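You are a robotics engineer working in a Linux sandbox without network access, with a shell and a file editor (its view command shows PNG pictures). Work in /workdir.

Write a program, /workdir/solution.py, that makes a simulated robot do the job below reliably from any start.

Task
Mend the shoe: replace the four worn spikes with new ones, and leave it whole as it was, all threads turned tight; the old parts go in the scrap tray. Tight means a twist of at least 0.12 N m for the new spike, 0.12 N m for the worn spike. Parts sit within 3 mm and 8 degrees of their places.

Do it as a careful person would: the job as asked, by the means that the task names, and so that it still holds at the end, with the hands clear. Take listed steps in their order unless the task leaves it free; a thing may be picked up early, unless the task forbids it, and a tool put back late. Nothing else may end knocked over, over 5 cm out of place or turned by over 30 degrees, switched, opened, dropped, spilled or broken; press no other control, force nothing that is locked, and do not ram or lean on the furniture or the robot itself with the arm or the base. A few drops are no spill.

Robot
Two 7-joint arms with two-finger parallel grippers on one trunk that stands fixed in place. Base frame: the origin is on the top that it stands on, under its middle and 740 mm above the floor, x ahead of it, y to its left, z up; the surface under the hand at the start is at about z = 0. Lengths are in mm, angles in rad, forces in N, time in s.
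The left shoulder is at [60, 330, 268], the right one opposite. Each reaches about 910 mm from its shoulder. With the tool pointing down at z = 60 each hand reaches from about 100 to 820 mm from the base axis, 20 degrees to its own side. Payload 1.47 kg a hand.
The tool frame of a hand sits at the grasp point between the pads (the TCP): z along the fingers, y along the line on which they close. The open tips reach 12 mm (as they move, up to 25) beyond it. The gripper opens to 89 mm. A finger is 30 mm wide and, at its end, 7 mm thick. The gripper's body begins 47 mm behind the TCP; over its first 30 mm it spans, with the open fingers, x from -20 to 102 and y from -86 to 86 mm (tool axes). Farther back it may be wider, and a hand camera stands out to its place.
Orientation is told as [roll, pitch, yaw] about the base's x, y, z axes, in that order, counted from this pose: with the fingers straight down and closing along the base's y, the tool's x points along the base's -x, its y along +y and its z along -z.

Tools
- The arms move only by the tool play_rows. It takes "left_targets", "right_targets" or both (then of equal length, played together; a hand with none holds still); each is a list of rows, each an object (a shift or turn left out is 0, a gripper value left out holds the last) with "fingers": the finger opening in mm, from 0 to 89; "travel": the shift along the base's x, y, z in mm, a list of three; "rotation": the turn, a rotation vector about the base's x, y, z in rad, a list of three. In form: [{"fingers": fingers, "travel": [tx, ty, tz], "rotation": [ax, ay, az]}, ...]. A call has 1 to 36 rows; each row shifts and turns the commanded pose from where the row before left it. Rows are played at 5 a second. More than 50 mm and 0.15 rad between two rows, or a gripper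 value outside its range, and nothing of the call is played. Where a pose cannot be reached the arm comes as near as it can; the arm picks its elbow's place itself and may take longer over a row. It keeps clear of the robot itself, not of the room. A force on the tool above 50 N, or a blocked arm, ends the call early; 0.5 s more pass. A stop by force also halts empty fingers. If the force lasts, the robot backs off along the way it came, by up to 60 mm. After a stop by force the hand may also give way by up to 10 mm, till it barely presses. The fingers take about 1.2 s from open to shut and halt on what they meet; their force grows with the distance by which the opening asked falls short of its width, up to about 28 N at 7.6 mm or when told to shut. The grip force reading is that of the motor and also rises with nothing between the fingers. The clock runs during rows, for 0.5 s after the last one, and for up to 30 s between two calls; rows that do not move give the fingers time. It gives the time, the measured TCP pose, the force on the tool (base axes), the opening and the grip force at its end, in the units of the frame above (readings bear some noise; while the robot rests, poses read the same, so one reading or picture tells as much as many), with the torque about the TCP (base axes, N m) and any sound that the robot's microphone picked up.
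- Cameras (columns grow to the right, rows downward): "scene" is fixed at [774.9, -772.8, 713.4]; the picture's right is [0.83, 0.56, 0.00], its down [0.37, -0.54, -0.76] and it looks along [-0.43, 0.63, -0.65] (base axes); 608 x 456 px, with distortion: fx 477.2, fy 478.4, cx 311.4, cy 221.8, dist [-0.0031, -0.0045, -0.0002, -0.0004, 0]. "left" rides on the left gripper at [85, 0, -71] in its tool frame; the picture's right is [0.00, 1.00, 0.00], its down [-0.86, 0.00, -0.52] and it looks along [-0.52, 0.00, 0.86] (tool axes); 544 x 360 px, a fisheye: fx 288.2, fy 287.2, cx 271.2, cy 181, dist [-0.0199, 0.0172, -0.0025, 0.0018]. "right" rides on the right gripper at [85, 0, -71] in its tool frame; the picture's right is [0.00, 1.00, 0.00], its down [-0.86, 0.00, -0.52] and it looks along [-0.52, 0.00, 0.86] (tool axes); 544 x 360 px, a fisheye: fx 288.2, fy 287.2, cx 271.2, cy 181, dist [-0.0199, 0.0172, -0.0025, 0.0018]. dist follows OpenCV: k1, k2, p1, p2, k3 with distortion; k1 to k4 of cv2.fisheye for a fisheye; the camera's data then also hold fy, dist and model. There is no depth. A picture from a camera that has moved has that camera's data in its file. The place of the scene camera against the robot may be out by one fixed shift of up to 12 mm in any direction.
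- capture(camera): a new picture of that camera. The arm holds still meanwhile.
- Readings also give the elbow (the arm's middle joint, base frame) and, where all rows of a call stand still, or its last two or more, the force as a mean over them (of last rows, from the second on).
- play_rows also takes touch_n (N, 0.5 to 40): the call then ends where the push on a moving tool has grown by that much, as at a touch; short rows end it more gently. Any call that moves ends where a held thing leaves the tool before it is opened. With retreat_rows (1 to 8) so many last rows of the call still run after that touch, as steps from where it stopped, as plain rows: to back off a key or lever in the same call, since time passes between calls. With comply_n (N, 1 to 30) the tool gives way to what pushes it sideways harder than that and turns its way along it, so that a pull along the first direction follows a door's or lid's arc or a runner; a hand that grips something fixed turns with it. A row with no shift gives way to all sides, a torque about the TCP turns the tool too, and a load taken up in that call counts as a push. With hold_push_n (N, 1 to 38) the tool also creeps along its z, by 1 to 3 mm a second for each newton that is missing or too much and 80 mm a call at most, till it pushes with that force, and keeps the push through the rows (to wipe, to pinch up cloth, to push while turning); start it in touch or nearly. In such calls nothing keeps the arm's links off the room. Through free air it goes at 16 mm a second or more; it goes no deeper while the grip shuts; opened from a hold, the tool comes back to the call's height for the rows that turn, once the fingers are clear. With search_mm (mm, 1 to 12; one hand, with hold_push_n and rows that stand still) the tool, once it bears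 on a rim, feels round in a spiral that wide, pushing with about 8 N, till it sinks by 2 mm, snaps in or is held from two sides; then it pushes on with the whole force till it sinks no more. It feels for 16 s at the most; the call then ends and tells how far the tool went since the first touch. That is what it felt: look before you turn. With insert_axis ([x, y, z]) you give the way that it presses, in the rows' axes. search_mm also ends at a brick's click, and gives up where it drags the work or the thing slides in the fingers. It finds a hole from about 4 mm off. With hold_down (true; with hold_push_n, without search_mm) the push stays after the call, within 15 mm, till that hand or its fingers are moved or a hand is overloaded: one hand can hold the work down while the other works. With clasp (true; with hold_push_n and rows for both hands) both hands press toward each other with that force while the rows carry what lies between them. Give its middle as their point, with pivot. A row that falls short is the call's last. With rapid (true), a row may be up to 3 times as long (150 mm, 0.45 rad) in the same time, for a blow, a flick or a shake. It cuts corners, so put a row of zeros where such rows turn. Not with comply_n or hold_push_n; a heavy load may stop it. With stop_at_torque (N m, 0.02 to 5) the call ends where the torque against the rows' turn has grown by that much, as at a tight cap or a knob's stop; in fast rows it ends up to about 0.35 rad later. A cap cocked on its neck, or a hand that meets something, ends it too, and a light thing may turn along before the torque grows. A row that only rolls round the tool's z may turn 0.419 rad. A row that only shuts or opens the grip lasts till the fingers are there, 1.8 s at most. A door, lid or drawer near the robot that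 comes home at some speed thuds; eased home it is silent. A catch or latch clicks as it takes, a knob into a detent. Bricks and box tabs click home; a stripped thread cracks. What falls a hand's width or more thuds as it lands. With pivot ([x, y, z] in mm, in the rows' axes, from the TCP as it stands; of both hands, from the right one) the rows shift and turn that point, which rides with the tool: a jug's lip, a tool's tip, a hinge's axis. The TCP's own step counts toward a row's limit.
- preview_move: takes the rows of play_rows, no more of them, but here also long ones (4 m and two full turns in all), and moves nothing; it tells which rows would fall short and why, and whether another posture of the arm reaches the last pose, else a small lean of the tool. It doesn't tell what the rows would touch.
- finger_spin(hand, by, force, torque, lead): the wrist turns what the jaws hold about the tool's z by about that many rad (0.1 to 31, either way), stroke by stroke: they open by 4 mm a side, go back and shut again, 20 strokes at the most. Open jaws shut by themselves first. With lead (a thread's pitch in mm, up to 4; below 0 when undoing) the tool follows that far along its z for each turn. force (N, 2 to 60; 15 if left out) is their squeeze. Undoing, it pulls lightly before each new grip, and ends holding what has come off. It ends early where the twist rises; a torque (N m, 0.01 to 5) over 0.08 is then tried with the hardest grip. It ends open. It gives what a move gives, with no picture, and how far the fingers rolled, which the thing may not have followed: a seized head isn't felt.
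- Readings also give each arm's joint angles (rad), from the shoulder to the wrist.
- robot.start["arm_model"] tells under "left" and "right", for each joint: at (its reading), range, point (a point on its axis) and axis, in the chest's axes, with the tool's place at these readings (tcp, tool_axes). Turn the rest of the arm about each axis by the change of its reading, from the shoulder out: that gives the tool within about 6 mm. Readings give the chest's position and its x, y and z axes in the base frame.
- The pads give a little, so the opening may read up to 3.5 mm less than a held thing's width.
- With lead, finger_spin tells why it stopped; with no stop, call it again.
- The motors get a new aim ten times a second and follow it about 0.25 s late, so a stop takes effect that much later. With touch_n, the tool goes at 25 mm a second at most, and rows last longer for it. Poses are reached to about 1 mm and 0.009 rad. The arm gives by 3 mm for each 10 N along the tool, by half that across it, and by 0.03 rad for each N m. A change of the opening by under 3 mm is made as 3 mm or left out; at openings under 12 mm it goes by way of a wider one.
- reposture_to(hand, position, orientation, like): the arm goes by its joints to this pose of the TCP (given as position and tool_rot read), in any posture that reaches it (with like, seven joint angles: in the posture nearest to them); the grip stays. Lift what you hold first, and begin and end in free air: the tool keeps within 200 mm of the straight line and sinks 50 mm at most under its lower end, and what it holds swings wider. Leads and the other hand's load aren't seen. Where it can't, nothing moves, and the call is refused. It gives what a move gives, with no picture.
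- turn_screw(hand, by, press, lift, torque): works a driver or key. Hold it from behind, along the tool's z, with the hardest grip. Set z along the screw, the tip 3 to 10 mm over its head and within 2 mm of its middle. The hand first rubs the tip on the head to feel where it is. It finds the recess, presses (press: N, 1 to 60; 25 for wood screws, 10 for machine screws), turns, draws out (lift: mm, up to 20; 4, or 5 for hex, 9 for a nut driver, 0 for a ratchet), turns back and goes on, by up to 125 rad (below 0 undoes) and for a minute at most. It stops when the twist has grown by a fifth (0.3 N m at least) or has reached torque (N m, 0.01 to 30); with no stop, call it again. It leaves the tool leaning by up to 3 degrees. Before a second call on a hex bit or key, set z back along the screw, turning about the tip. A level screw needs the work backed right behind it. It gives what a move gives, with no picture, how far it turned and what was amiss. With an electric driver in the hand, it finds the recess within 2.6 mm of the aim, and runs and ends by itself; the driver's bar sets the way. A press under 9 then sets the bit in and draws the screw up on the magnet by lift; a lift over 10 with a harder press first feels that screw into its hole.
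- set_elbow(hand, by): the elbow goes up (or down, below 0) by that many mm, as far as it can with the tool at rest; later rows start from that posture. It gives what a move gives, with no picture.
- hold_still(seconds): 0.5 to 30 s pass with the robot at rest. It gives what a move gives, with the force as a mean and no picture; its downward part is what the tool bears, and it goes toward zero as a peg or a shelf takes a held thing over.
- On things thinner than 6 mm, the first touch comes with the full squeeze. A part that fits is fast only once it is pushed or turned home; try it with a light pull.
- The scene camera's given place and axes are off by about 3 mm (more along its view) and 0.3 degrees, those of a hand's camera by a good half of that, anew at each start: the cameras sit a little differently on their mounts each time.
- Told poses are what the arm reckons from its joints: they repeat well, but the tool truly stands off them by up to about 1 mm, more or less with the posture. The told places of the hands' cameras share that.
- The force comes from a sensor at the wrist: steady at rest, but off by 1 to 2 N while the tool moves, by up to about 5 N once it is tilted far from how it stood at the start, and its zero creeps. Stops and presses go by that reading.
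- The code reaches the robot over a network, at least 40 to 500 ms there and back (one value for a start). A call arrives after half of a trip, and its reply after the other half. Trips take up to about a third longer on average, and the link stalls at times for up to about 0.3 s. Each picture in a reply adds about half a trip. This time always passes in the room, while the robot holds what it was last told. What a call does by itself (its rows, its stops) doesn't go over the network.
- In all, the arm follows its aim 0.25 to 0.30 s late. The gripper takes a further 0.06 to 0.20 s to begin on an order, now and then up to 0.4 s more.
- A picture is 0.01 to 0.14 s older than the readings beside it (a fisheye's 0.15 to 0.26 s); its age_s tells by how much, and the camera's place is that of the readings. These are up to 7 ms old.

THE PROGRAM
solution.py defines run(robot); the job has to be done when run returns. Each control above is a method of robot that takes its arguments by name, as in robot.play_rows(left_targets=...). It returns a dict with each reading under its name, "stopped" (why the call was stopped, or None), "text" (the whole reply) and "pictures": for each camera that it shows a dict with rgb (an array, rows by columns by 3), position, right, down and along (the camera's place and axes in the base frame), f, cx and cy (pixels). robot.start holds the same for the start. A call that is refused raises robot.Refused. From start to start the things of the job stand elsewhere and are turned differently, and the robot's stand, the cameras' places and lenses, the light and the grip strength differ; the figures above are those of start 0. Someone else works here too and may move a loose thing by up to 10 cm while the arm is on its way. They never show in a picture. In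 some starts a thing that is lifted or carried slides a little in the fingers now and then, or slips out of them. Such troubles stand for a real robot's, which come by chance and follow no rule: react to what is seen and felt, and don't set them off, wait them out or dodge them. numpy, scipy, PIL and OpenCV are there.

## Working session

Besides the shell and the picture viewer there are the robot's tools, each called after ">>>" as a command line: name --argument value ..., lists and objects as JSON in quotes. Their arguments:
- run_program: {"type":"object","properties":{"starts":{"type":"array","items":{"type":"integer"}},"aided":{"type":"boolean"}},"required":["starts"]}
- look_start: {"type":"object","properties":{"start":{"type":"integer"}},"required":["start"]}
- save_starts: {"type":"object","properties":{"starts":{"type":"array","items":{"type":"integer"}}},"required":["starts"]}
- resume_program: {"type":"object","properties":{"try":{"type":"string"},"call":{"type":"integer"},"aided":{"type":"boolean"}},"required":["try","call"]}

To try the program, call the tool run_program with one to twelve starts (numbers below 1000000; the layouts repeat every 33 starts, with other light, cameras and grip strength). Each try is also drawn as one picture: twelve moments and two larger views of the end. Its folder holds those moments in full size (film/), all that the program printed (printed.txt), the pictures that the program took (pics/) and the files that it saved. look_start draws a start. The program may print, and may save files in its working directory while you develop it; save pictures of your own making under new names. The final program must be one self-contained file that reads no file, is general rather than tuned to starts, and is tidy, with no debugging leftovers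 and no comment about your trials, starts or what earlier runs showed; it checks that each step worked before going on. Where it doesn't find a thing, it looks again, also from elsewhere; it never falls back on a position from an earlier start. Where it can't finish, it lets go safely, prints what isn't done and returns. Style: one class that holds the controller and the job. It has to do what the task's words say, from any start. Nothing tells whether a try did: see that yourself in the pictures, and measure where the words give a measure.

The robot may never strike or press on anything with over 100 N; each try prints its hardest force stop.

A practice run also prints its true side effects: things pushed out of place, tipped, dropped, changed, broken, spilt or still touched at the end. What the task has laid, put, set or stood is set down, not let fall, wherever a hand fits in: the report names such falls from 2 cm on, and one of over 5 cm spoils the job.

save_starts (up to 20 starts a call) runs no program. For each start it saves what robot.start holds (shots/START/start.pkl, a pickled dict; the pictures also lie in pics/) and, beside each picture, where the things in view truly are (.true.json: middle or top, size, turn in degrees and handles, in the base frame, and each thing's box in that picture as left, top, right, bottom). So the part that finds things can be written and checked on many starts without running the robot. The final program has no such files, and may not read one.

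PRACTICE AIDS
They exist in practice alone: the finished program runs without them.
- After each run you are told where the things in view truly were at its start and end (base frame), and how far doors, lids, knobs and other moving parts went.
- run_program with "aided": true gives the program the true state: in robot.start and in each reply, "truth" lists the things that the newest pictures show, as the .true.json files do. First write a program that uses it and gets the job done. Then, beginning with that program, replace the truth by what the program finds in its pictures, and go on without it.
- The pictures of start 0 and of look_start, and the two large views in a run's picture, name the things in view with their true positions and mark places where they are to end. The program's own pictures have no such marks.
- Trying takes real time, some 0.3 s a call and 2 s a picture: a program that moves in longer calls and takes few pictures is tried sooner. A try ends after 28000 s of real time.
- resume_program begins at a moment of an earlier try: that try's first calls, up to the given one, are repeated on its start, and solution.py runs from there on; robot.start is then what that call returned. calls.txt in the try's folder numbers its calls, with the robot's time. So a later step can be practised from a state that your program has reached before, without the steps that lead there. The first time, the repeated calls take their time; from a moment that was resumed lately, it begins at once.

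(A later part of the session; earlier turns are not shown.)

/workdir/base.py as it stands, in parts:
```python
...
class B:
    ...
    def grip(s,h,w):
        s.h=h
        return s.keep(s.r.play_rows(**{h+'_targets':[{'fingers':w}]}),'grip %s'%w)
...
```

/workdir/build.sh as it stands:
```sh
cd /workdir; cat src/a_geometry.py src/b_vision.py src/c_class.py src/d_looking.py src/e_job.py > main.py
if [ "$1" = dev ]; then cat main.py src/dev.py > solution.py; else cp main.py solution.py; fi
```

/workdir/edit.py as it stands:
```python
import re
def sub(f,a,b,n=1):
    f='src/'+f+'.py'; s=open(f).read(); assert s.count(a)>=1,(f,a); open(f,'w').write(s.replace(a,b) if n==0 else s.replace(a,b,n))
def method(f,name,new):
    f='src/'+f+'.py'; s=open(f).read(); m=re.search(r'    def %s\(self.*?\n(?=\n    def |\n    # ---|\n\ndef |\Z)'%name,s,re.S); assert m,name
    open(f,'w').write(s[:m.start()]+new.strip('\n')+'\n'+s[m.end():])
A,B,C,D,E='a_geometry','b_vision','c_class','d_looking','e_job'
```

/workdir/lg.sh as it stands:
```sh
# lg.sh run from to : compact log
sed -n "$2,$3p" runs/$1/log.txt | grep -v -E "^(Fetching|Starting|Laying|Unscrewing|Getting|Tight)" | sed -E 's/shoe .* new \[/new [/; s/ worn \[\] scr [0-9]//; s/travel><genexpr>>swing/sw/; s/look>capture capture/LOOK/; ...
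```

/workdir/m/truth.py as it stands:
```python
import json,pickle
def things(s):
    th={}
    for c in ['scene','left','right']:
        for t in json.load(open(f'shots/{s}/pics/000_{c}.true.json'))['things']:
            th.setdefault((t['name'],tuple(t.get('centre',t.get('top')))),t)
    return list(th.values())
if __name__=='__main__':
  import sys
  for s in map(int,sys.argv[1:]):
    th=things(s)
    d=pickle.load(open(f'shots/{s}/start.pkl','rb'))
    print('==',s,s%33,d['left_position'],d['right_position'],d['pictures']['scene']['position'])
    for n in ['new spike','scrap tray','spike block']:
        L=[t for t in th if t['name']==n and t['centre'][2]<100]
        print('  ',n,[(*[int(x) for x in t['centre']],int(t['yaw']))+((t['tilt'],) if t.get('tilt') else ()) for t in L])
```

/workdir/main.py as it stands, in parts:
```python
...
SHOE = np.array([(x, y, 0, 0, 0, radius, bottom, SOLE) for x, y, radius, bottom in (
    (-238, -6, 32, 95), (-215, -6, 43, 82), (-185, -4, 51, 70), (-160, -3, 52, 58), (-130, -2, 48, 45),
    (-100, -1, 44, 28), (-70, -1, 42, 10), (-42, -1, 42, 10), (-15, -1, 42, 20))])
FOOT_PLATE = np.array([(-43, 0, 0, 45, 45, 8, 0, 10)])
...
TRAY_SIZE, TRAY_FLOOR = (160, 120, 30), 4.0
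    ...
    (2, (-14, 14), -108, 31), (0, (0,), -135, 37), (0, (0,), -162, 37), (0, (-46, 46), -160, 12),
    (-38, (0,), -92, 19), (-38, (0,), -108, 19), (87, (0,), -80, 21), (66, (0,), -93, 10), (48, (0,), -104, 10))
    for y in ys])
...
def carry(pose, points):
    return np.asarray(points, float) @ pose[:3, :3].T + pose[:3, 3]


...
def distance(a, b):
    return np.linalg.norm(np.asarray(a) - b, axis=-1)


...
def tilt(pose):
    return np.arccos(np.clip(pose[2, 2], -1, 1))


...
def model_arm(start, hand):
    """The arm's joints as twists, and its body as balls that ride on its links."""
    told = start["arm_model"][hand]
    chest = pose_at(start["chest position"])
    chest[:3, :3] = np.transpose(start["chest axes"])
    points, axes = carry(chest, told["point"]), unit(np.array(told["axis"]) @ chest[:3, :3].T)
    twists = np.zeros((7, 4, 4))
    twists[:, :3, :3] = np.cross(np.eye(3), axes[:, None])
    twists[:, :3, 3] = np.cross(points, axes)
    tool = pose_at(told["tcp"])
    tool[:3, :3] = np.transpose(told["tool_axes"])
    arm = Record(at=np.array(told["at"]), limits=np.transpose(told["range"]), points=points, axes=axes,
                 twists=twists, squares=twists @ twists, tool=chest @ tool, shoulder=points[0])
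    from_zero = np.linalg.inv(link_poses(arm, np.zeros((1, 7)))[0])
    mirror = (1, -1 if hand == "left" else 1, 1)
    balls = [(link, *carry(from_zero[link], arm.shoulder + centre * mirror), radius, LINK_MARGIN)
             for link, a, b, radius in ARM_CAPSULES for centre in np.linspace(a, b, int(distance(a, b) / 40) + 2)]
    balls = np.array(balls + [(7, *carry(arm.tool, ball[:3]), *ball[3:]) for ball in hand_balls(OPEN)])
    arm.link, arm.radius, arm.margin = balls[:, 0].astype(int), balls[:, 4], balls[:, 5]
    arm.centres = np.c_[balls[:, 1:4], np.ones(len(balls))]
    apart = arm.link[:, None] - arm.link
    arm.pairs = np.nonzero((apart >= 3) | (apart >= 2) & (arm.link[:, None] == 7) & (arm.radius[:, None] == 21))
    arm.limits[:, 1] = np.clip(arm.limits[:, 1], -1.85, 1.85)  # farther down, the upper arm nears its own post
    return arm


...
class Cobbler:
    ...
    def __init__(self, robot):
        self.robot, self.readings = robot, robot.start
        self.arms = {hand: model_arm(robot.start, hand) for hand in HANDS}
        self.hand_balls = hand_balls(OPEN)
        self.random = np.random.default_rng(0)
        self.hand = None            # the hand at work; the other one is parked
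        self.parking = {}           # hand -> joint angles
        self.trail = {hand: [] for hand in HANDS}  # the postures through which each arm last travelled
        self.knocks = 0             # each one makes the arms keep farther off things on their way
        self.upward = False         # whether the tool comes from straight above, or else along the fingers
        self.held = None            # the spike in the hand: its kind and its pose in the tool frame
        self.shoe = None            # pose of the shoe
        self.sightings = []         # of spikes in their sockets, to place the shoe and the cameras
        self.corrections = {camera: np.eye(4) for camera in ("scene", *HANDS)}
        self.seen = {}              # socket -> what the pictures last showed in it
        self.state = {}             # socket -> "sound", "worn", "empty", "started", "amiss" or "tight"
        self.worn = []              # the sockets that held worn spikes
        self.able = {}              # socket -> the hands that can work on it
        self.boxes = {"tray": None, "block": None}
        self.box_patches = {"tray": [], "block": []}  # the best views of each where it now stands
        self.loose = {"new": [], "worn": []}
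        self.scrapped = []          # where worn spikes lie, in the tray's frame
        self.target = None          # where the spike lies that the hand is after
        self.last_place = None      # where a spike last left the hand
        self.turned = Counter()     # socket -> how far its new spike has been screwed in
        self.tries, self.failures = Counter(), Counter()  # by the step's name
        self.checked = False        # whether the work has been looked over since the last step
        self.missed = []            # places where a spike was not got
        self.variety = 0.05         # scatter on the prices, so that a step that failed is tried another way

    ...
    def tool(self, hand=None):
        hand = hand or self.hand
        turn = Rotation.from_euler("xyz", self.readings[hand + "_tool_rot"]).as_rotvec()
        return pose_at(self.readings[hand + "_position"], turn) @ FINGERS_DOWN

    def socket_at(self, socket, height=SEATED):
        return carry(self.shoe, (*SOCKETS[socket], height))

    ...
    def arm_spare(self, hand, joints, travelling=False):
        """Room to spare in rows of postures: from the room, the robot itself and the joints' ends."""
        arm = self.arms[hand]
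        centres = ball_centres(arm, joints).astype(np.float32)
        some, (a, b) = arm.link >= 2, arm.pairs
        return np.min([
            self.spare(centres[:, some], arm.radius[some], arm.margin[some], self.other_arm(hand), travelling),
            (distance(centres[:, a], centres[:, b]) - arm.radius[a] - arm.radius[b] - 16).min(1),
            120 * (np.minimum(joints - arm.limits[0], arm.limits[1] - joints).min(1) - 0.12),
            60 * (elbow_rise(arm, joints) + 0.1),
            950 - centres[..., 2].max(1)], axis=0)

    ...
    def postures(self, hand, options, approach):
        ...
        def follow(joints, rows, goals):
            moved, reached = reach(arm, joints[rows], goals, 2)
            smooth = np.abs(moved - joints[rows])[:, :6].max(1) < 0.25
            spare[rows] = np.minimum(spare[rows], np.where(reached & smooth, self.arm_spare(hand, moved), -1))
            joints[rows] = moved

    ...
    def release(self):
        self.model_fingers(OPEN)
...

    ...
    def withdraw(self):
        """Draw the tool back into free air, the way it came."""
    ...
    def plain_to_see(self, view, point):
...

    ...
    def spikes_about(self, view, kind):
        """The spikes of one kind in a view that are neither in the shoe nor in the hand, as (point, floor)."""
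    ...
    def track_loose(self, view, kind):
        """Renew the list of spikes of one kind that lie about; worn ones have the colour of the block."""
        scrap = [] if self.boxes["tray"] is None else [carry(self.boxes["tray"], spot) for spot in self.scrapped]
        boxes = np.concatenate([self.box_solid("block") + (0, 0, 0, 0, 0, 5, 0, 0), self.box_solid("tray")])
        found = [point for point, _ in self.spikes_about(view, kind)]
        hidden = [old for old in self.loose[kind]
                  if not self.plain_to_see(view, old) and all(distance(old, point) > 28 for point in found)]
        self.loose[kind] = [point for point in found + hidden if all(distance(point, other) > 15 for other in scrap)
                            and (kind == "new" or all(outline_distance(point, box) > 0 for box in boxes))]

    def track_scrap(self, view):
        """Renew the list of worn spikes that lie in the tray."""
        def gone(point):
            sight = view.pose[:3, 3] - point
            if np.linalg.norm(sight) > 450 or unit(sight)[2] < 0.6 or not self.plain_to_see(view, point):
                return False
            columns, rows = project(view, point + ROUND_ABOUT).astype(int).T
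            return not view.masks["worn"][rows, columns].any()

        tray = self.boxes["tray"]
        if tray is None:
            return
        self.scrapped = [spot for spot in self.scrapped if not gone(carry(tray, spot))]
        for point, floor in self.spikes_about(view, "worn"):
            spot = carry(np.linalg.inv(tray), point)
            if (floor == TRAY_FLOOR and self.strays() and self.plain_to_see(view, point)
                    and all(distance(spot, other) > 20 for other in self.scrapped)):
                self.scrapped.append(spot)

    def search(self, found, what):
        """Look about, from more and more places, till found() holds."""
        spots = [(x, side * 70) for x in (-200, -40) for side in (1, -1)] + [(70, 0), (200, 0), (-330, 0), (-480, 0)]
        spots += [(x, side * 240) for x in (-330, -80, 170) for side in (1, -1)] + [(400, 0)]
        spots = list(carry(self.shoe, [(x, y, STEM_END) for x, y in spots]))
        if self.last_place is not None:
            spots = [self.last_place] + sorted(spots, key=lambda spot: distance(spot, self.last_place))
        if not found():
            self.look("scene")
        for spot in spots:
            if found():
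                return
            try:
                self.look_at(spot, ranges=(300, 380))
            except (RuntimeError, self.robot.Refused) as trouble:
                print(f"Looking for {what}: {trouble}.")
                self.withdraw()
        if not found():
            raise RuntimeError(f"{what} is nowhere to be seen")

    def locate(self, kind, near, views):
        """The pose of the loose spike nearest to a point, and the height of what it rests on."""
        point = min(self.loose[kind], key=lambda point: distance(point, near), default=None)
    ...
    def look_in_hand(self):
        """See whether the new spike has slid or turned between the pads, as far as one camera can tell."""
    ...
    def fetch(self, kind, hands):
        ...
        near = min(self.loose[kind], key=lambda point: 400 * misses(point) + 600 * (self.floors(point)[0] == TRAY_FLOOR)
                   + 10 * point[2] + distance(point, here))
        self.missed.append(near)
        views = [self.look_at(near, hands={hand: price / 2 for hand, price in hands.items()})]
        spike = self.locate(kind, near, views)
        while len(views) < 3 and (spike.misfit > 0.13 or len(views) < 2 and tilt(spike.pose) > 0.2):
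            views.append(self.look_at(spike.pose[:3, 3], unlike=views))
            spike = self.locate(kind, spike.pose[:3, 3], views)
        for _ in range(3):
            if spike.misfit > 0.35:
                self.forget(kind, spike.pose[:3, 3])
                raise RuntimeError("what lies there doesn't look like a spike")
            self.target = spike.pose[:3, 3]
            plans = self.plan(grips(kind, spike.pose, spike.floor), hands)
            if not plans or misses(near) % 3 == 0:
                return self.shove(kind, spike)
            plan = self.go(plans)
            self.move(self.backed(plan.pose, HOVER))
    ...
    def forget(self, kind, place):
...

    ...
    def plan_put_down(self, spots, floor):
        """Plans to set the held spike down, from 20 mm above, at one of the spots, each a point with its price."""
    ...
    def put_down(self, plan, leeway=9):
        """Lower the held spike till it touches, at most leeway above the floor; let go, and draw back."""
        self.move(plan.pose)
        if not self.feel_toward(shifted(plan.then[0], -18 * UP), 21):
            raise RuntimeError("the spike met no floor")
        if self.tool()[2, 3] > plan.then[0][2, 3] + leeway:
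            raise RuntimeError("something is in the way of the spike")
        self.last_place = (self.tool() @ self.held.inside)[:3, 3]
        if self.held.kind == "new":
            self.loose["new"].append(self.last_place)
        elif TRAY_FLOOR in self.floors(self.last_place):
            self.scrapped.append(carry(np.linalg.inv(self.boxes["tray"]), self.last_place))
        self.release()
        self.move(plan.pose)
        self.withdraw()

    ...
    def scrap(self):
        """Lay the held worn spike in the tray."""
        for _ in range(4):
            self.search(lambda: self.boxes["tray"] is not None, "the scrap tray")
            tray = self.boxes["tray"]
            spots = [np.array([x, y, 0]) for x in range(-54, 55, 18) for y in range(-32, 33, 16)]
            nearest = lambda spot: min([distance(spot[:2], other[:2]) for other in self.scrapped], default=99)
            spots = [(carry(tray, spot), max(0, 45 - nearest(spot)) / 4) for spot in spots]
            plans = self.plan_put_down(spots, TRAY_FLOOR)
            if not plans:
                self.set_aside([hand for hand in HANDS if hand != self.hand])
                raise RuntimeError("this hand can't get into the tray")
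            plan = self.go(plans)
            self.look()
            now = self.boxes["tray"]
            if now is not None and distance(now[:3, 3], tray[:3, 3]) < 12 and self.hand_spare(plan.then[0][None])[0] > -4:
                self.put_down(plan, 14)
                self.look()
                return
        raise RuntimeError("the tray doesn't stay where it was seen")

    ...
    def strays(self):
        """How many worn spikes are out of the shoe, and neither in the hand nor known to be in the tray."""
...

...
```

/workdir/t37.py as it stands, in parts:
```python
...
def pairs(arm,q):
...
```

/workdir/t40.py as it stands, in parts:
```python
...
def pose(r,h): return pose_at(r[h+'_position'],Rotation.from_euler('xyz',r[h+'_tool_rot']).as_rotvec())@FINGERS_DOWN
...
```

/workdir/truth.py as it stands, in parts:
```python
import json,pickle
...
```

```bash
cd /workdir; cat > /tmp/e.py <<'EOF'
from edit import *
sub(A,'''(-160, -3, 52, 58), (-130, -2, 48, 45),
    (-100, -1, 44, 28), (-70, -1, 42, 10), (-42, -1, 42, 10), (-15, -1, 42, 20))])''','''(-160, -3, 52, 58), (-130, -2, 51, 45),
    (-100, -2, 48, 28), (-70, -1, 46, 10), (-42, -1, 43, 10), (-15, -1, 42, 20))])''')
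sub(A,'''(-38, (0,), -92, 19), (-38, (0,), -108, 19),''','''(-38, (0,), -92, 19), (-38, (0,), -108, 19), (-48, (-8, 8), -84, 10),
   ''')
sub(A,'''    arm.limits[:, 1] =''','''    # With less room than this to its shoulder, the robot swings the forearm away by itself.
    arm.gaps = arm.radius[arm.pairs[0]] + arm.radius[arm.pairs[1]] + np.where(arm.link[arm.pairs[0]] == 7, 16, 30)
    arm.limits[:, 1] =''')
sub(C,'''(distance(centres[:, a], centres[:, b]) - arm.radius[a] - arm.radius[b] - 16).min(1)''','''(distance(centres[:, a], centres[:, b]) - arm.gaps).min(1)''')
sub(C,'''[:, :6].max(1) < 0.25''','''[:, :6].max(1) < 0.2''')
sub(C,'''# where worn spikes lie, in the tray's frame''','''# where worn spikes lie in the tray''')
sub(D,'''        scrap = [] if self.boxes["tray"] is None else [carry(self.boxes["tray"], spot) for spot in self.scrapped]
''','')
sub(D,'''for other in scrap)''','''for other in self.scrapped)''')
sub(D,'''        tray = self.boxes["tray"]
        if tray is None:
            return
        self.scrapped = [spot for spot in self.scrapped if not gone(carry(tray, spot))]
        for point, floor in self.spikes_about(view, "worn"):
            spot = carry(np.linalg.inv(tray), point)
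            if (floor == TRAY_FLOOR and self.strays() and self.plain_to_see(view, point)
                    and all(distance(spot, other) > 20 for other in self.scrapped)):
                self.scrapped.append(spot)
''','''        self.scrapped = [point for point in self.scrapped if not gone(point)]
        for point, floor in self.spikes_about(view, "worn"):
            if (floor == TRAY_FLOOR and self.strays() and self.plain_to_see(view, point)
                    and all(distance(point, other) > 20 for other in self.scrapped)):
                self.scrapped.append(point)
''')
sub(E,'''self.scrapped.append(carry(np.linalg.inv(self.boxes["tray"]), self.last_place))''','''self.scrapped.append(self.last_place)''')
sub(E,'''            spots = [np.array([x, y, 0]) for x in range(-54, 55, 18) for y in range(-32, 33, 16)]
            nearest = lambda spot: min([distance(spot[:2], other[:2]) for other in self.scrapped], default=99)
            spots = [(carry(tray, spot), max(0, 45 - nearest(spot)) / 4) for spot in spots]
            plans = self.plan_put_down(spots, TRAY_FLOOR)
''','''            spots = carry(tray, [(x, y, 0) for x in range(-54, 55, 18) for y in range(-32, 33, 16)])
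            nearest = lambda spot: min([distance(spot[:2], other[:2]) for other in self.scrapped], default=99)
            plans = self.plan_put_down([(spot, max(0, 45 - nearest(spot)) / 4) for spot in spots], TRAY_FLOOR)
''')
sub(E,'''        for _ in range(3):
            if spike.misfit > 0.35:''','''        for socket, state in self.state.items():
            if state == "empty" and distance(spike.pose[:3, 3], self.socket_at(socket)) < 8 and tilt(spike.pose) < 0.3:
                self.state[socket] = "worn" if kind == "worn" else "amiss"  # it fell in, and the thread may hold it
                return self.forget(kind, spike.pose[:3, 3])
        for _ in range(3):
            if spike.misfit > 0.35:''')
sub(E,'''        self.withdraw()
        if kind == "new":
            self.look_in_hand()''','''        self.withdraw()
        if distance(self.tool()[:3, 3], grip[:3, 3]) < 8:
            self.release()
            raise RuntimeError("the spike is stuck")
        if kind == "new":
            self.look_in_hand()''')
EOF
python /tmp/e.py; sh build.sh; sed -n 48,66p main.py; sh lg.sh 020_start63 1 999 200 | grep -B12 -A8 "didn't close"
```

```text
LEAST_TURN = 4.5        # a spike that gets tight sooner sits crooked in its thread
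OPEN = 36.0             # finger opening round a spike
TIP = 25.0              # how far the fingertips reach beyond the TCP when they hold a spike
BITE = 2.5              # how far they reach beyond the middle of the disc
HOVER = 60.0
WARY = 10.0             # N; a push that ends any move in a narrow place
TIPPED = 0.445          # how far a spike leans when it rests on its stem and its rim
PITCHES = np.radians([0, 10, -10, 20, -20, 28, -28, 35, -35, 42, 50, 57])

# The robot: capsules (link, end, end, radius) of the right arm from its shoulder with all joints at
# zero, balls (x, y, z, radius, margin) of the hand in the tool frame, and the stand between the arms.
ARM_CAPSULES = (
    (0, (0, 0, -235), (0, 0, -120), 48), (0, (-45, 0, -240), (-80, 0, -240), 23),
    (1, (0, 0, -85), (0, 0, -20), 47), (1, (0, -10, 0), (0, 30, 0), 52),
    (2, (0, 75, 0), (0, 75, 105), 52), (2, (0, 38, 108), (0, 0, 110), 50), (2, (0, 0, 150), (0, 0, 200), 47),
    (3, (17, 0, 227), (40, 0, 262), 46), (3, (52, -15, 293), (52, 15, 293), 47),
    (4, (52, -65, 293), (-20, -65, 365), 47), (4, (-22, -32, 367), (-25, 0, 370), 45),
    (4, (-25, 0, 405), (-25, 0, 480), 42), (5, (-25, -18, 510), (-25, -55, 570), 42),
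    (5, (-25, -55, 602), (-25, -55, 635), 42), (6, (-25, 0, 635), (-101, 0, 625), 46),
225 look_at>LOOK right
   new [[151, -203, 7], [86, 28, 7]]
   locate 1 [ 149.52 -202.92    7.  ] tilt 0 misfit 0.038 floor 0.0 truth [150, -204, 7] tilt 0 err [-0.48  1.08  0.  ]
226 <genexpr>>swing>reposture r   t 474.6 p [146.6, -199.6, 90.9] F [0.6, 0.6, 0.5] w 35.5 q [-0.585, 0.984, 2.098, 2.934, -0.942, 1.707, 0] 
227 fetch>move r 1x{'travel': [-0.5, 0.09, 0.18]} {'touch_n': 10.0} t 475.6 p [146.7, -199.7, 90.9] F [0.3, 0.7, 0.4] w 35.5  
228 fetch>LOOK right
   new [[150, -204, 7], [86, 28, 7]]
   locate 2 [ 149.33 -202.76    7.  ] tilt 0 misfit 0.042 floor 0.0 truth [150, -204, 7] tilt 0 err [-0.67  1.24  0.  ]
229 fetch>pick_up>move r 4x{'travel': [-0.2, 0.09, -9.95]} {'touch_n': 10.0} t 479.0 p [144.7, -198.9, 51.3] F [0.5, 0.8, 0.2] w 35.5  
230 fetch>pick_up>move r 1x{'travel': [1.21, -0.44, -0.22], 'rotation': [0, 0, 0]}  t 480.0 p [146.4, -199.3, 51.4] F [0.2, 0.8, 0.1] w 35.5  
231 fetch>pick_up>feel_toward r 14x{'travel': [-0.03, -0, -1.45]} {'touch_n': 5} t 483.6 p [146.5, -198.9, 30.2] F [0.5, 0.6, 0.4] w 35.5  
232 fetch>pick_up>shut r 1x{'fingers': 0}  t 485.1 p [146.4, -199, 30.2] F [0.5, 0.6, 0.4] w 0.0  
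  That failed: the fingers didn't close on a spike's rim.
233 back_off>release r 1x{'fingers': 36.0}  t 486.7 p [146.4, -199, 30.2] F [0.4, 0.6, 0.4] w 35.9  
234 back_off>withdraw r 7x{'travel': [0, 0, 8.57]} {'touch_n': 10.0} t 489.8 p [146.1, -199.7, 90] F [0.3, 0.8, 0.2] w 35.9  
235 back_off>LOOK scene
   new [[149, -203, 7], [86, 28, 7]]
236 back_off>LOOK right
   new [[70, -213, 7], [86, 28, 7]]
== FAILED
== fetching a new spike for socket 6
```

```bash
cd /workdir; ls; cat mockall.sh; wc -l src/*.py; ps aux | grep mock | head
```

```text
D.pkl
base.py
build.sh
cam.py
e1.py
e2.py
e3.py
e4.py
e5.py
e6.py
e7.py
e8.py
e9.py
ed1.py
ed2.py
ed3.py
ed4.py
ed5.py
ed6.py
ed7.py
ed8.py
edit.py
kin.py
lg.sh
m
main.py
mock.py
mock1.txt
mock2.txt
mock_a.txt
mockall.sh
o1.txt
overlay.py
pics
replay.py
runs
shape.py
sheet.py
shifts.pkl
shots
solution.py
src
src_014
src_015
src_017
src_018
start0
t1.py
t10.py
t11.py
t12.py
t13.py
t14.py
t15.py
t16.py
t17.py
t18.py
t19.py
t2.py
t20.py
t21.py
t22.py
t23.py
t24.py
t25.py
t26.py
t27.py
t28.py
t29.py
t3.py
t30.py
t31.py
t32.py
t33.py
t34.py
t35.py
t36.py
t37.py
t38.py
t39.py
t4.py
t40.py
t41.py
t42.py
t43.py
t44.py
t45.py
t46.py
t47.py
t48.py
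t49.py
t5.py
t6.py
t7.py
t8.py
t9.py
truth.py
v
cd /workdir; pkill -f mock.py; export OMP_NUM_THREADS=1; cp main.py mock.py cam.py truth.py m/; cd m; out=$1; shift; nohup python mock.py "$@" > ../$out 2>&1 &
  275 src/a_geometry.py
  281 src/b_vision.py
  402 src/c_class.py
  281 src/d_looking.py
   69 src/dev.py
  432 src/e_job.py
 1740 total
agent     8302  0.0  0.0   4320  2672 ?        S    09:13   0:00 grep mock
```

```bash
cd /workdir; cat src/a_geometry.py
```

```text
"""Replace the worn spikes of a shoe that stands sole up on a cobbler's last.

Lengths are in mm and angles in rad. A pose is a 4 x 4 matrix in the robot's base frame unless
its name says otherwise. A step that goes wrong raises RuntimeError; the job then backs off,
looks again and takes up whatever is left to do.
"""
import time
from collections import Counter
from functools import partial
from itertools import combinations, permutations, product
from types import SimpleNamespace as Record

import cv2
import numpy as np
from scipy.optimize import least_squares
from scipy.spatial.transform import Rotation

HANDS = ("left", "right")
UP = np.array([0.0, 0.0, 1.0])
FINGERS_DOWN = np.diag([-1.0, 1.0, -1.0, 1.0])

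# The shoe, in its own frame: the origin is on the bench under the heel socket, x points to the heel.
SOCKETS = np.array([(0, 0), (-50, -25.9), (-50, 25), (-150, -31.1), (-150, 25.2), (-201.8, -34.9),
                    (-201.9, 24.2), (-247.9, -6.8)])
SOLE = 139.0            # height of the treads and of the sockets' mouths
SEATED = 141.0          # height of the middle of a spike that is screwed home
# Solids are upright rounded boxes: x, y, angle, half length, half width, rounding, bottom, top.
SHOE = np.array([(x, y, 0, 0, 0, radius, bottom, SOLE) for x, y, radius, bottom in (
    (-238, -6, 32, 95), (-215, -6, 43, 82), (-185, -4, 51, 70), (-160, -3, 52, 58), (-130, -2, 51, 45),
    (-100, -2, 48, 28), (-70, -1, 46, 10), (-42, -1, 43, 10), (-15, -1, 42, 20))])
FOOT_PLATE = np.array([(-43, 0, 0, 45, 45, 8, 0, 10)])
BENCH = np.array([(-115, 62, 0, 715, 428, 0, -50, 0)])
KEEP_OUT = np.array([(0, 975, 0, 2000, 500, 0, 0, 2000), (1085, 0, 0, 500, 2000, 0, 0, 2000),
                     (-655, 435, 0, 185, 65, 10, 0, 90), (440, 400, 0, 0, 0, 90, 0, 80),
                     (-1450, 0, 0, 500, 2000, 0, 0, 200)])

# The loose things. A spike's frame sits in the middle of its disc, z points from stem to prongs.
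TRAY_SIZE, TRAY_FLOOR = (160, 120, 30), 4.0
BLOCK_SIZE = (120, 110, 16)
SPIKE_RADIUS, STEM_END = 12.5, 7.0
PRONG_TOP = {"new": 7.5, "worn": 5.0}
ROUND_ABOUT = np.array([(0, 0, 0), (13, 0, 0), (-13, 0, 0), (0, 13, 0), (0, -13, 0)])

# Turning and gripping.
PITCH = 3.0             # of the thread
STROKE = 2 * np.pi / 3  # one turn of the wrist; two prongs on, so that the pads meet the same faces
SNUG, TIGHT = 0.10, 0.19  # N m; the job asks for 0.12
LEAST_TURN = 4.5        # a spike that gets tight sooner sits crooked in its thread
OPEN = 36.0             # finger opening round a spike
TIP = 25.0              # how far the fingertips reach beyond the TCP when they hold a spike
BITE = 2.5              # how far they reach beyond the middle of the disc
HOVER = 60.0
WARY = 10.0             # N; a push that ends any move in a narrow place
TIPPED = 0.445          # how far a spike leans when it rests on its stem and its rim
PITCHES = np.radians([0, 10, -10, 20, -20, 28, -28, 35, -35, 42, 50, 57])

# The robot: capsules (link, end, end, radius) of the right arm from its shoulder with all joints at
# zero, balls (x, y, z, radius, margin) of the hand in the tool frame, and the stand between the arms.
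ARM_CAPSULES = (
    (0, (0, 0, -235), (0, 0, -120), 48), (0, (-45, 0, -240), (-80, 0, -240), 23),
    (1, (0, 0, -85), (0, 0, -20), 47), (1, (0, -10, 0), (0, 30, 0), 52),
    (2, (0, 75, 0), (0, 75, 105), 52), (2, (0, 38, 108), (0, 0, 110), 50), (2, (0, 0, 150), (0, 0, 200), 47),
    (3, (17, 0, 227), (40, 0, 262), 46), (3, (52, -15, 293), (52, 15, 293), 47),
    (4, (52, -65, 293), (-20, -65, 365), 47), (4, (-22, -32, 367), (-25, 0, 370), 45),
    (4, (-25, 0, 405), (-25, 0, 480), 42), (5, (-25, -18, 510), (-25, -55, 570), 42),
    (5, (-25, -55, 602), (-25, -55, 635), 42), (6, (-25, 0, 635), (-101, 0, 625), 46),
    (6, (-101, 0, 657), (-101, 0, 720), 43))
FINGER_BALLS = np.array([(x, side * y, z, radius, margin) for side in (1, -1) for xs, y, z, radius, margin in (
    ((-11.5, 0, 11.5), 3.5, 20.5, 3.5, 1), ((-11.5, 0, 11.5), 5, 9, 5, 2), ((-7, 7), 5, -5, 9, 3),
    ((0,), 12, -25, 16, 6), ((0,), 28, -38, 12, 6), ((0,), 41, -44, 11, 6)) for x in xs])
GRIPPER_BALLS = np.array([(x, y, z, radius, 6) for x, ys, z, radius in (
    (-10, (-22, 0, 22), -56, 12), (18, (-22, 0, 22), -56, 12), (2, (-35, 35), -60, 17), (3, (-25, 25), -82, 27),
    (2, (-14, 14), -108, 31), (0, (0,), -135, 37), (0, (0,), -162, 37), (0, (-46, 46), -160, 12),
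    (-38, (0,), -92, 19), (-38, (0,), -108, 19), (-48, (-8, 8), -84, 10),
    (87, (0,), -80, 21), (66, (0,), -93, 10), (48, (0,), -104, 10))
    for y in ys])
LINK_MARGIN = 14.0
LEVERS = np.array([600, 600, 450, 450, 280, 280, 110])  # how far each joint moves the arm at most, per rad
STAND = np.array([(0, 0, 0, 0, 0, 46, 0, 72), (-24, 0, 0, 76, 15, 20, 68, 106)])
MAST = np.array([(max(-160, (95 - z) / 4), 0, z, 22) for z in range(110, 790, 22)] + [(-125, 0, 825, 110)])
LENS = np.array([85.0, 0.0, -71.0])


# ---------------------------------------------------------------------------------------------- geometry

def pose_at(position=(0, 0, 0), turn=(0, 0, 0)):
    """The pose with this position and this rotation vector."""
    pose = np.eye(4)
    pose[:3, :3] = Rotation.from_rotvec(turn).as_matrix()
    pose[:3, 3] = position
    return pose


def tool_pose(position, yaw, pitch=0.0, roll=0.0):
    """Fingers down, then leant about the closing line (positive lifts the camera) and across it."""
    return pose_at(position, yaw * UP) @ pose_at(turn=(roll, pitch, 0)) @ FINGERS_DOWN


def shifted(pose, shift):
    return pose_at(shift) @ pose


def drawn_back(poses, distance, upward):
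    """Poses drawn back along the fingers or, where upward holds, straight up."""
    poses = np.array(poses)
    poses[..., :3, 3] += distance * np.where(np.asarray(upward)[..., None], UP, -poses[..., :3, 2])
    return poses


def rolled(pose, angle):
    """A tool that points down, turned anticlockwise as seen from above."""
    return pose @ pose_at(turn=-angle * UP)


def carry(pose, points):
    return np.asarray(points, float) @ pose[:3, :3].T + pose[:3, 3]


def unit(vectors):
    return vectors / np.linalg.norm(vectors, axis=-1, keepdims=True)


def distance(a, b):
    return np.linalg.norm(np.asarray(a) - b, axis=-1)


def wrapped(angle):
    return (angle + np.pi) % (2 * np.pi) - np.pi


def direction(angle):
    return np.array([np.cos(angle), np.sin(angle), 0])


def heading(pose):
    return np.arctan2(pose[1, 0], pose[0, 0])


def tilt(pose):
    return np.arccos(np.clip(pose[2, 2], -1, 1))


def difference(goal, pose):
    """Shift and rotation vector, in base axes, from poses to goals."""
    turn = goal[..., :3, :3] @ np.swapaxes(pose[..., :3, :3], -1, -2)
    return goal[..., :3, 3] - pose[..., :3, 3], Rotation.from_matrix(turn).as_rotvec()


def placed(solids, pose):
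    """Solids given in an upright frame, in the base frame."""
    solids = np.array(solids, float)
    solids[:, :2] = solids[:, :2] @ pose[:2, :2].T + pose[:2, 3]
    solids[:, 2] += heading(pose)
    return solids


def outline_distance(points, solid):
    """Signed distance of points from a solid's ground plan."""
    x, y, angle, length, width, rounding = map(float, solid[:6])
    cos, sin = float(np.cos(angle)), float(np.sin(angle))
    dx, dy = points[..., 0] - x, points[..., 1] - y
    u, v = np.abs(cos * dx + sin * dy) - length, np.abs(cos * dy - sin * dx) - width
    return np.sqrt(np.maximum(u, 0) ** 2 + np.maximum(v, 0) ** 2) + np.minimum(np.maximum(u, v), 0) - rounding


def solid_distance(points, solids):
    """Signed distance of points from the nearest solid; only meant for the first 120 mm."""
    flat = np.asarray(points, np.float32).reshape(-1, 3)
    nearest = np.full(len(flat), 120, np.float32)
    for top in set(solids[:, 7]):
        low = np.flatnonzero(flat[:, 2] < top + 120)
        some, best = flat[low], nearest[low]
        for solid in solids[solids[:, 7] == top]:
            side = outline_distance(some, solid)
            end = np.maximum(float(solid[6]) - some[:, 2], some[:, 2] - float(top))
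            outside = np.sqrt(np.maximum(side, 0) ** 2 + np.maximum(end, 0) ** 2)
            best = np.minimum(best, outside + np.minimum(np.maximum(side, end), 0))
        nearest[low] = best
    return nearest.reshape(np.shape(points)[:-1])


def ball_distance(points, balls):
    """Distance of points from the nearest of some balls (x, y, z, radius)."""
    flat, centres = np.asarray(points, np.float32).reshape(-1, 3), balls[:, :3].astype(np.float32)
    squared = (flat ** 2).sum(1)[:, None] + (centres ** 2).sum(1) - 2 * flat @ centres.T
    return (np.sqrt(np.maximum(squared, 0)) - balls[:, 3].astype(np.float32)).min(1).reshape(np.shape(points)[:-1])


# -------------------------------------------------------------------------------------------- kinematics

def hand_balls(opening):
    return np.concatenate([FINGER_BALLS + np.sign(FINGER_BALLS) * (0, opening / 2, 0, 0, 0), GRIPPER_BALLS])


def model_arm(start, hand):
    """The arm's joints as twists, and its body as balls that ride on its links."""
    told = start["arm_model"][hand]
    chest = pose_at(start["chest position"])
    chest[:3, :3] = np.transpose(start["chest axes"])
    points, axes = carry(chest, told["point"]), unit(np.array(told["axis"]) @ chest[:3, :3].T)
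    twists = np.zeros((7, 4, 4))
    twists[:, :3, :3] = np.cross(np.eye(3), axes[:, None])
    twists[:, :3, 3] = np.cross(points, axes)
    tool = pose_at(told["tcp"])
    tool[:3, :3] = np.transpose(told["tool_axes"])
    arm = Record(at=np.array(told["at"]), limits=np.transpose(told["range"]), points=points, axes=axes,
                 twists=twists, squares=twists @ twists, tool=chest @ tool, shoulder=points[0])
    from_zero = np.linalg.inv(link_poses(arm, np.zeros((1, 7)))[0])
    mirror = (1, -1 if hand == "left" else 1, 1)
    balls = [(link, *carry(from_zero[link], arm.shoulder + centre * mirror), radius, LINK_MARGIN)
             for link, a, b, radius in ARM_CAPSULES for centre in np.linspace(a, b, int(distance(a, b) / 40) + 2)]
    balls = np.array(balls + [(7, *carry(arm.tool, ball[:3]), *ball[3:]) for ball in hand_balls(OPEN)])
    arm.link, arm.radius, arm.margin = balls[:, 0].astype(int), balls[:, 4], balls[:, 5]
    arm.centres = np.c_[balls[:, 1:4], np.ones(len(balls))]
    apart = arm.link[:, None] - arm.link
    arm.pairs = np.nonzero((apart >= 3) | (apart >= 2) & (arm.link[:, None] == 7) & (arm.radius[:, None] == 21))
    # With less room than this to its shoulder, the robot swings the forearm away by itself.
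    arm.gaps = arm.radius[arm.pairs[0]] + arm.radius[arm.pairs[1]] + np.where(arm.link[arm.pairs[0]] == 7, 16, 30)
    arm.limits[:, 1] = np.clip(arm.limits[:, 1], -1.85, 1.85)  # farther down, the upper arm nears its own post
    return arm


def link_poses(arm, joints):
    """How each of the eight links is displaced, for rows of joint angles."""
    angles = (joints - arm.at)[:, :, None, None]
    steps = np.eye(4) + np.sin(angles) * arm.twists + (1 - np.cos(angles)) * arm.squares
    links = np.empty((len(joints), 8, 4, 4))
    links[:, 0] = np.eye(4)
    for joint in range(7):
        links[:, joint + 1] = links[:, joint] @ steps[:, joint]
    return links


def tool_poses(arm, joints):
    return link_poses(arm, joints)[:, 7] @ arm.tool


def ball_centres(arm, joints):
    links = link_poses(arm, joints)
    return np.concatenate([links[:, link, :3] @ arm.centres[arm.link == link].T for link in range(8)], 2).swapaxes(1, 2)


def elbow_rise(arm, joints):
    """How well the elbow points upward from the line between shoulder and wrist: 1 at best, below 0 if it hangs."""
    links = link_poses(arm, joints)
    elbow, wrist = (links[:, joint, :3] @ np.append(arm.points[joint], 1) - arm.shoulder for joint in (3, 5))
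    return unit(np.cross(np.cross(wrist, elbow), wrist))[:, 2]


def reach(arm, joints, goals, steps):
    """Least joint motion toward the goals, as the robot itself follows rows; also tells which got there."""
    lever = 200.0
    for step in range(steps + 1):
        links = link_poses(arm, joints)
        tool = links[:, 7] @ arm.tool
        shift, turn = difference(goals, tool)
        error = np.c_[shift, lever * turn]
        if step == steps:
            return joints, np.linalg.norm(error, axis=1) < 1.5
        axes = np.einsum("njab,jb->nja", links[:, :7, :3, :3], arm.axes)
        points = np.einsum("njab,jb->nja", links[:, :7, :3, :3], arm.points) + links[:, :7, :3, 3]
        rates = np.concatenate([np.cross(axes, tool[:, None, :3, 3] - points), lever * axes], 2)
        change = (rates @ np.linalg.solve(rates.swapaxes(1, 2) @ rates + 25 * np.eye(6), error[..., None]))[..., 0]
        joints = joints + change / np.maximum(1, np.abs(change).max(1, keepdims=True) / 0.5)


def seed_postures(arm, goals, present):
    """First guesses for each goal: the present posture, and the elbow up or leaning to either side."""
    toward = goals[:, :3, 3] - 200 * goals[:, :3, 2] - arm.shoulder
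    leans = ((0.7, -0.5, -0.6, -0.4), (1.4, -0.9, -1.1, -0.9), (1.5, 0.7, -1.9, 0.7), (2.2, -1.2, -1.3, -1.2))
    shapes = [(0, 0, 0, 2, 0, 1.2, 0)] + [(side * base, lean, side * upper, 2.1, side * lower, 1.3, 0)
                                          for side in (1, -1) for base, lean, upper, lower in leans]
    seeds = np.repeat([shapes], len(goals), 0)
    seeds[:, :, 0] += np.sign(arm.axes[0, 2]) * np.arctan2(toward[:, 1], toward[:, 0])[:, None]
    return np.concatenate([np.broadcast_to(present, (len(goals), 1, 7)), seeds], 1)
```

```bash
cd /workdir; cat mock_a.txt | cut -c1-220 | tail -60; sh build.sh; sh mockall.sh mock_b.txt 28 26 22 13 30 3 2 14 19 11 0 1 4 5 6 7 8 9 10 12 15 16 17 18 20 21 23 24 25 27 29 31 32
```

```text
0 OK  sim 682s calls 354 pics 42 minclear 14.1 falls [] cpu 42s
1 OK  sim 658s calls 339 pics 34 minclear 10.1 falls [] cpu 54s
2 OK  sim 679s calls 355 pics 39 minclear 14.1 falls [] cpu 43s
3 OK  sim 615s calls 324 pics 33 minclear 7.2 falls [] cpu 161s
4 OK  sim 652s calls 342 pics 37 minclear 7.2 falls [] cpu 63s
5 OK  sim 708s calls 361 pics 41 minclear 12.9 falls [] cpu 63s
       That failed: there is no free way for the arm.
6 OK  sim 710s calls 366 pics 42 minclear 6.4 falls [] cpu 65s
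       That failed: there is no free way for the arm.
7 OK  sim 753s calls 380 pics 43 minclear 11.7 falls [] cpu 55s
8 OK  sim 696s calls 354 pics 37 minclear 6.5 falls [] cpu 59s
9 OK  sim 615s calls 322 pics 33 minclear 12.3 falls [] cpu 46s
10 OK  sim 685s calls 353 pics 36 minclear 9.0 falls [] cpu 55s
11 OK  sim 1048s calls 491 pics 144 minclear 6.5 falls [] cpu 135s
       That failed: a worn spike is nowhere to be seen.
       That failed: a worn spike is nowhere to be seen.
       That failed: a worn spike is nowhere to be seen.
       That failed: a worn spike is nowhere to be seen.
       That failed: a worn spike is nowhere to be seen.
     Not done: 1 worn spike(s) not seen in the tray.
12 OK  sim 645s calls 334 pics 34 minclear 10.9 falls [] cpu 40s
13 OK  sim 726s calls 359 pics 39 minclear 8.6 falls [] cpu 47s
14 OK  sim 633s calls 333 pics 33 minclear 7.8 falls [] cpu 43s
15 OK  sim 785s calls 395 pics 47 minclear 7.9 falls [] cpu 51s
16 OK  sim 627s calls 326 pics 34 minclear 14.1 falls [] cpu 35s
17 OK  sim 626s calls 328 pics 34 minclear 14.1 falls [] cpu 35s
18 OK  sim 654s calls 341 pics 36 minclear 17.7 falls [] cpu 43s
19 OK  sim 923s calls 438 pics 110 minclear 7.0 falls [] cpu 109s
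       That failed: a worn spike is nowhere to be seen.
       That failed: a worn spike is nowhere to be seen.
       That failed: a worn spike is nowhere to be seen.
     Not done: 2 worn spike(s) not seen in the tray.
20 OK  sim 801s calls 404 pics 54 minclear 14.1 falls [] cpu 79s
       That failed: there is no free way for the arm.
21 OK  sim 652s calls 338 pics 35 minclear 12.1 falls [] cpu 57s
22 OK  sim 779s calls 394 pics 44 minclear 7.5 falls [] cpu 64s
23 OK  sim 658s calls 340 pics 35 minclear 7.6 falls [] cpu 54s
```

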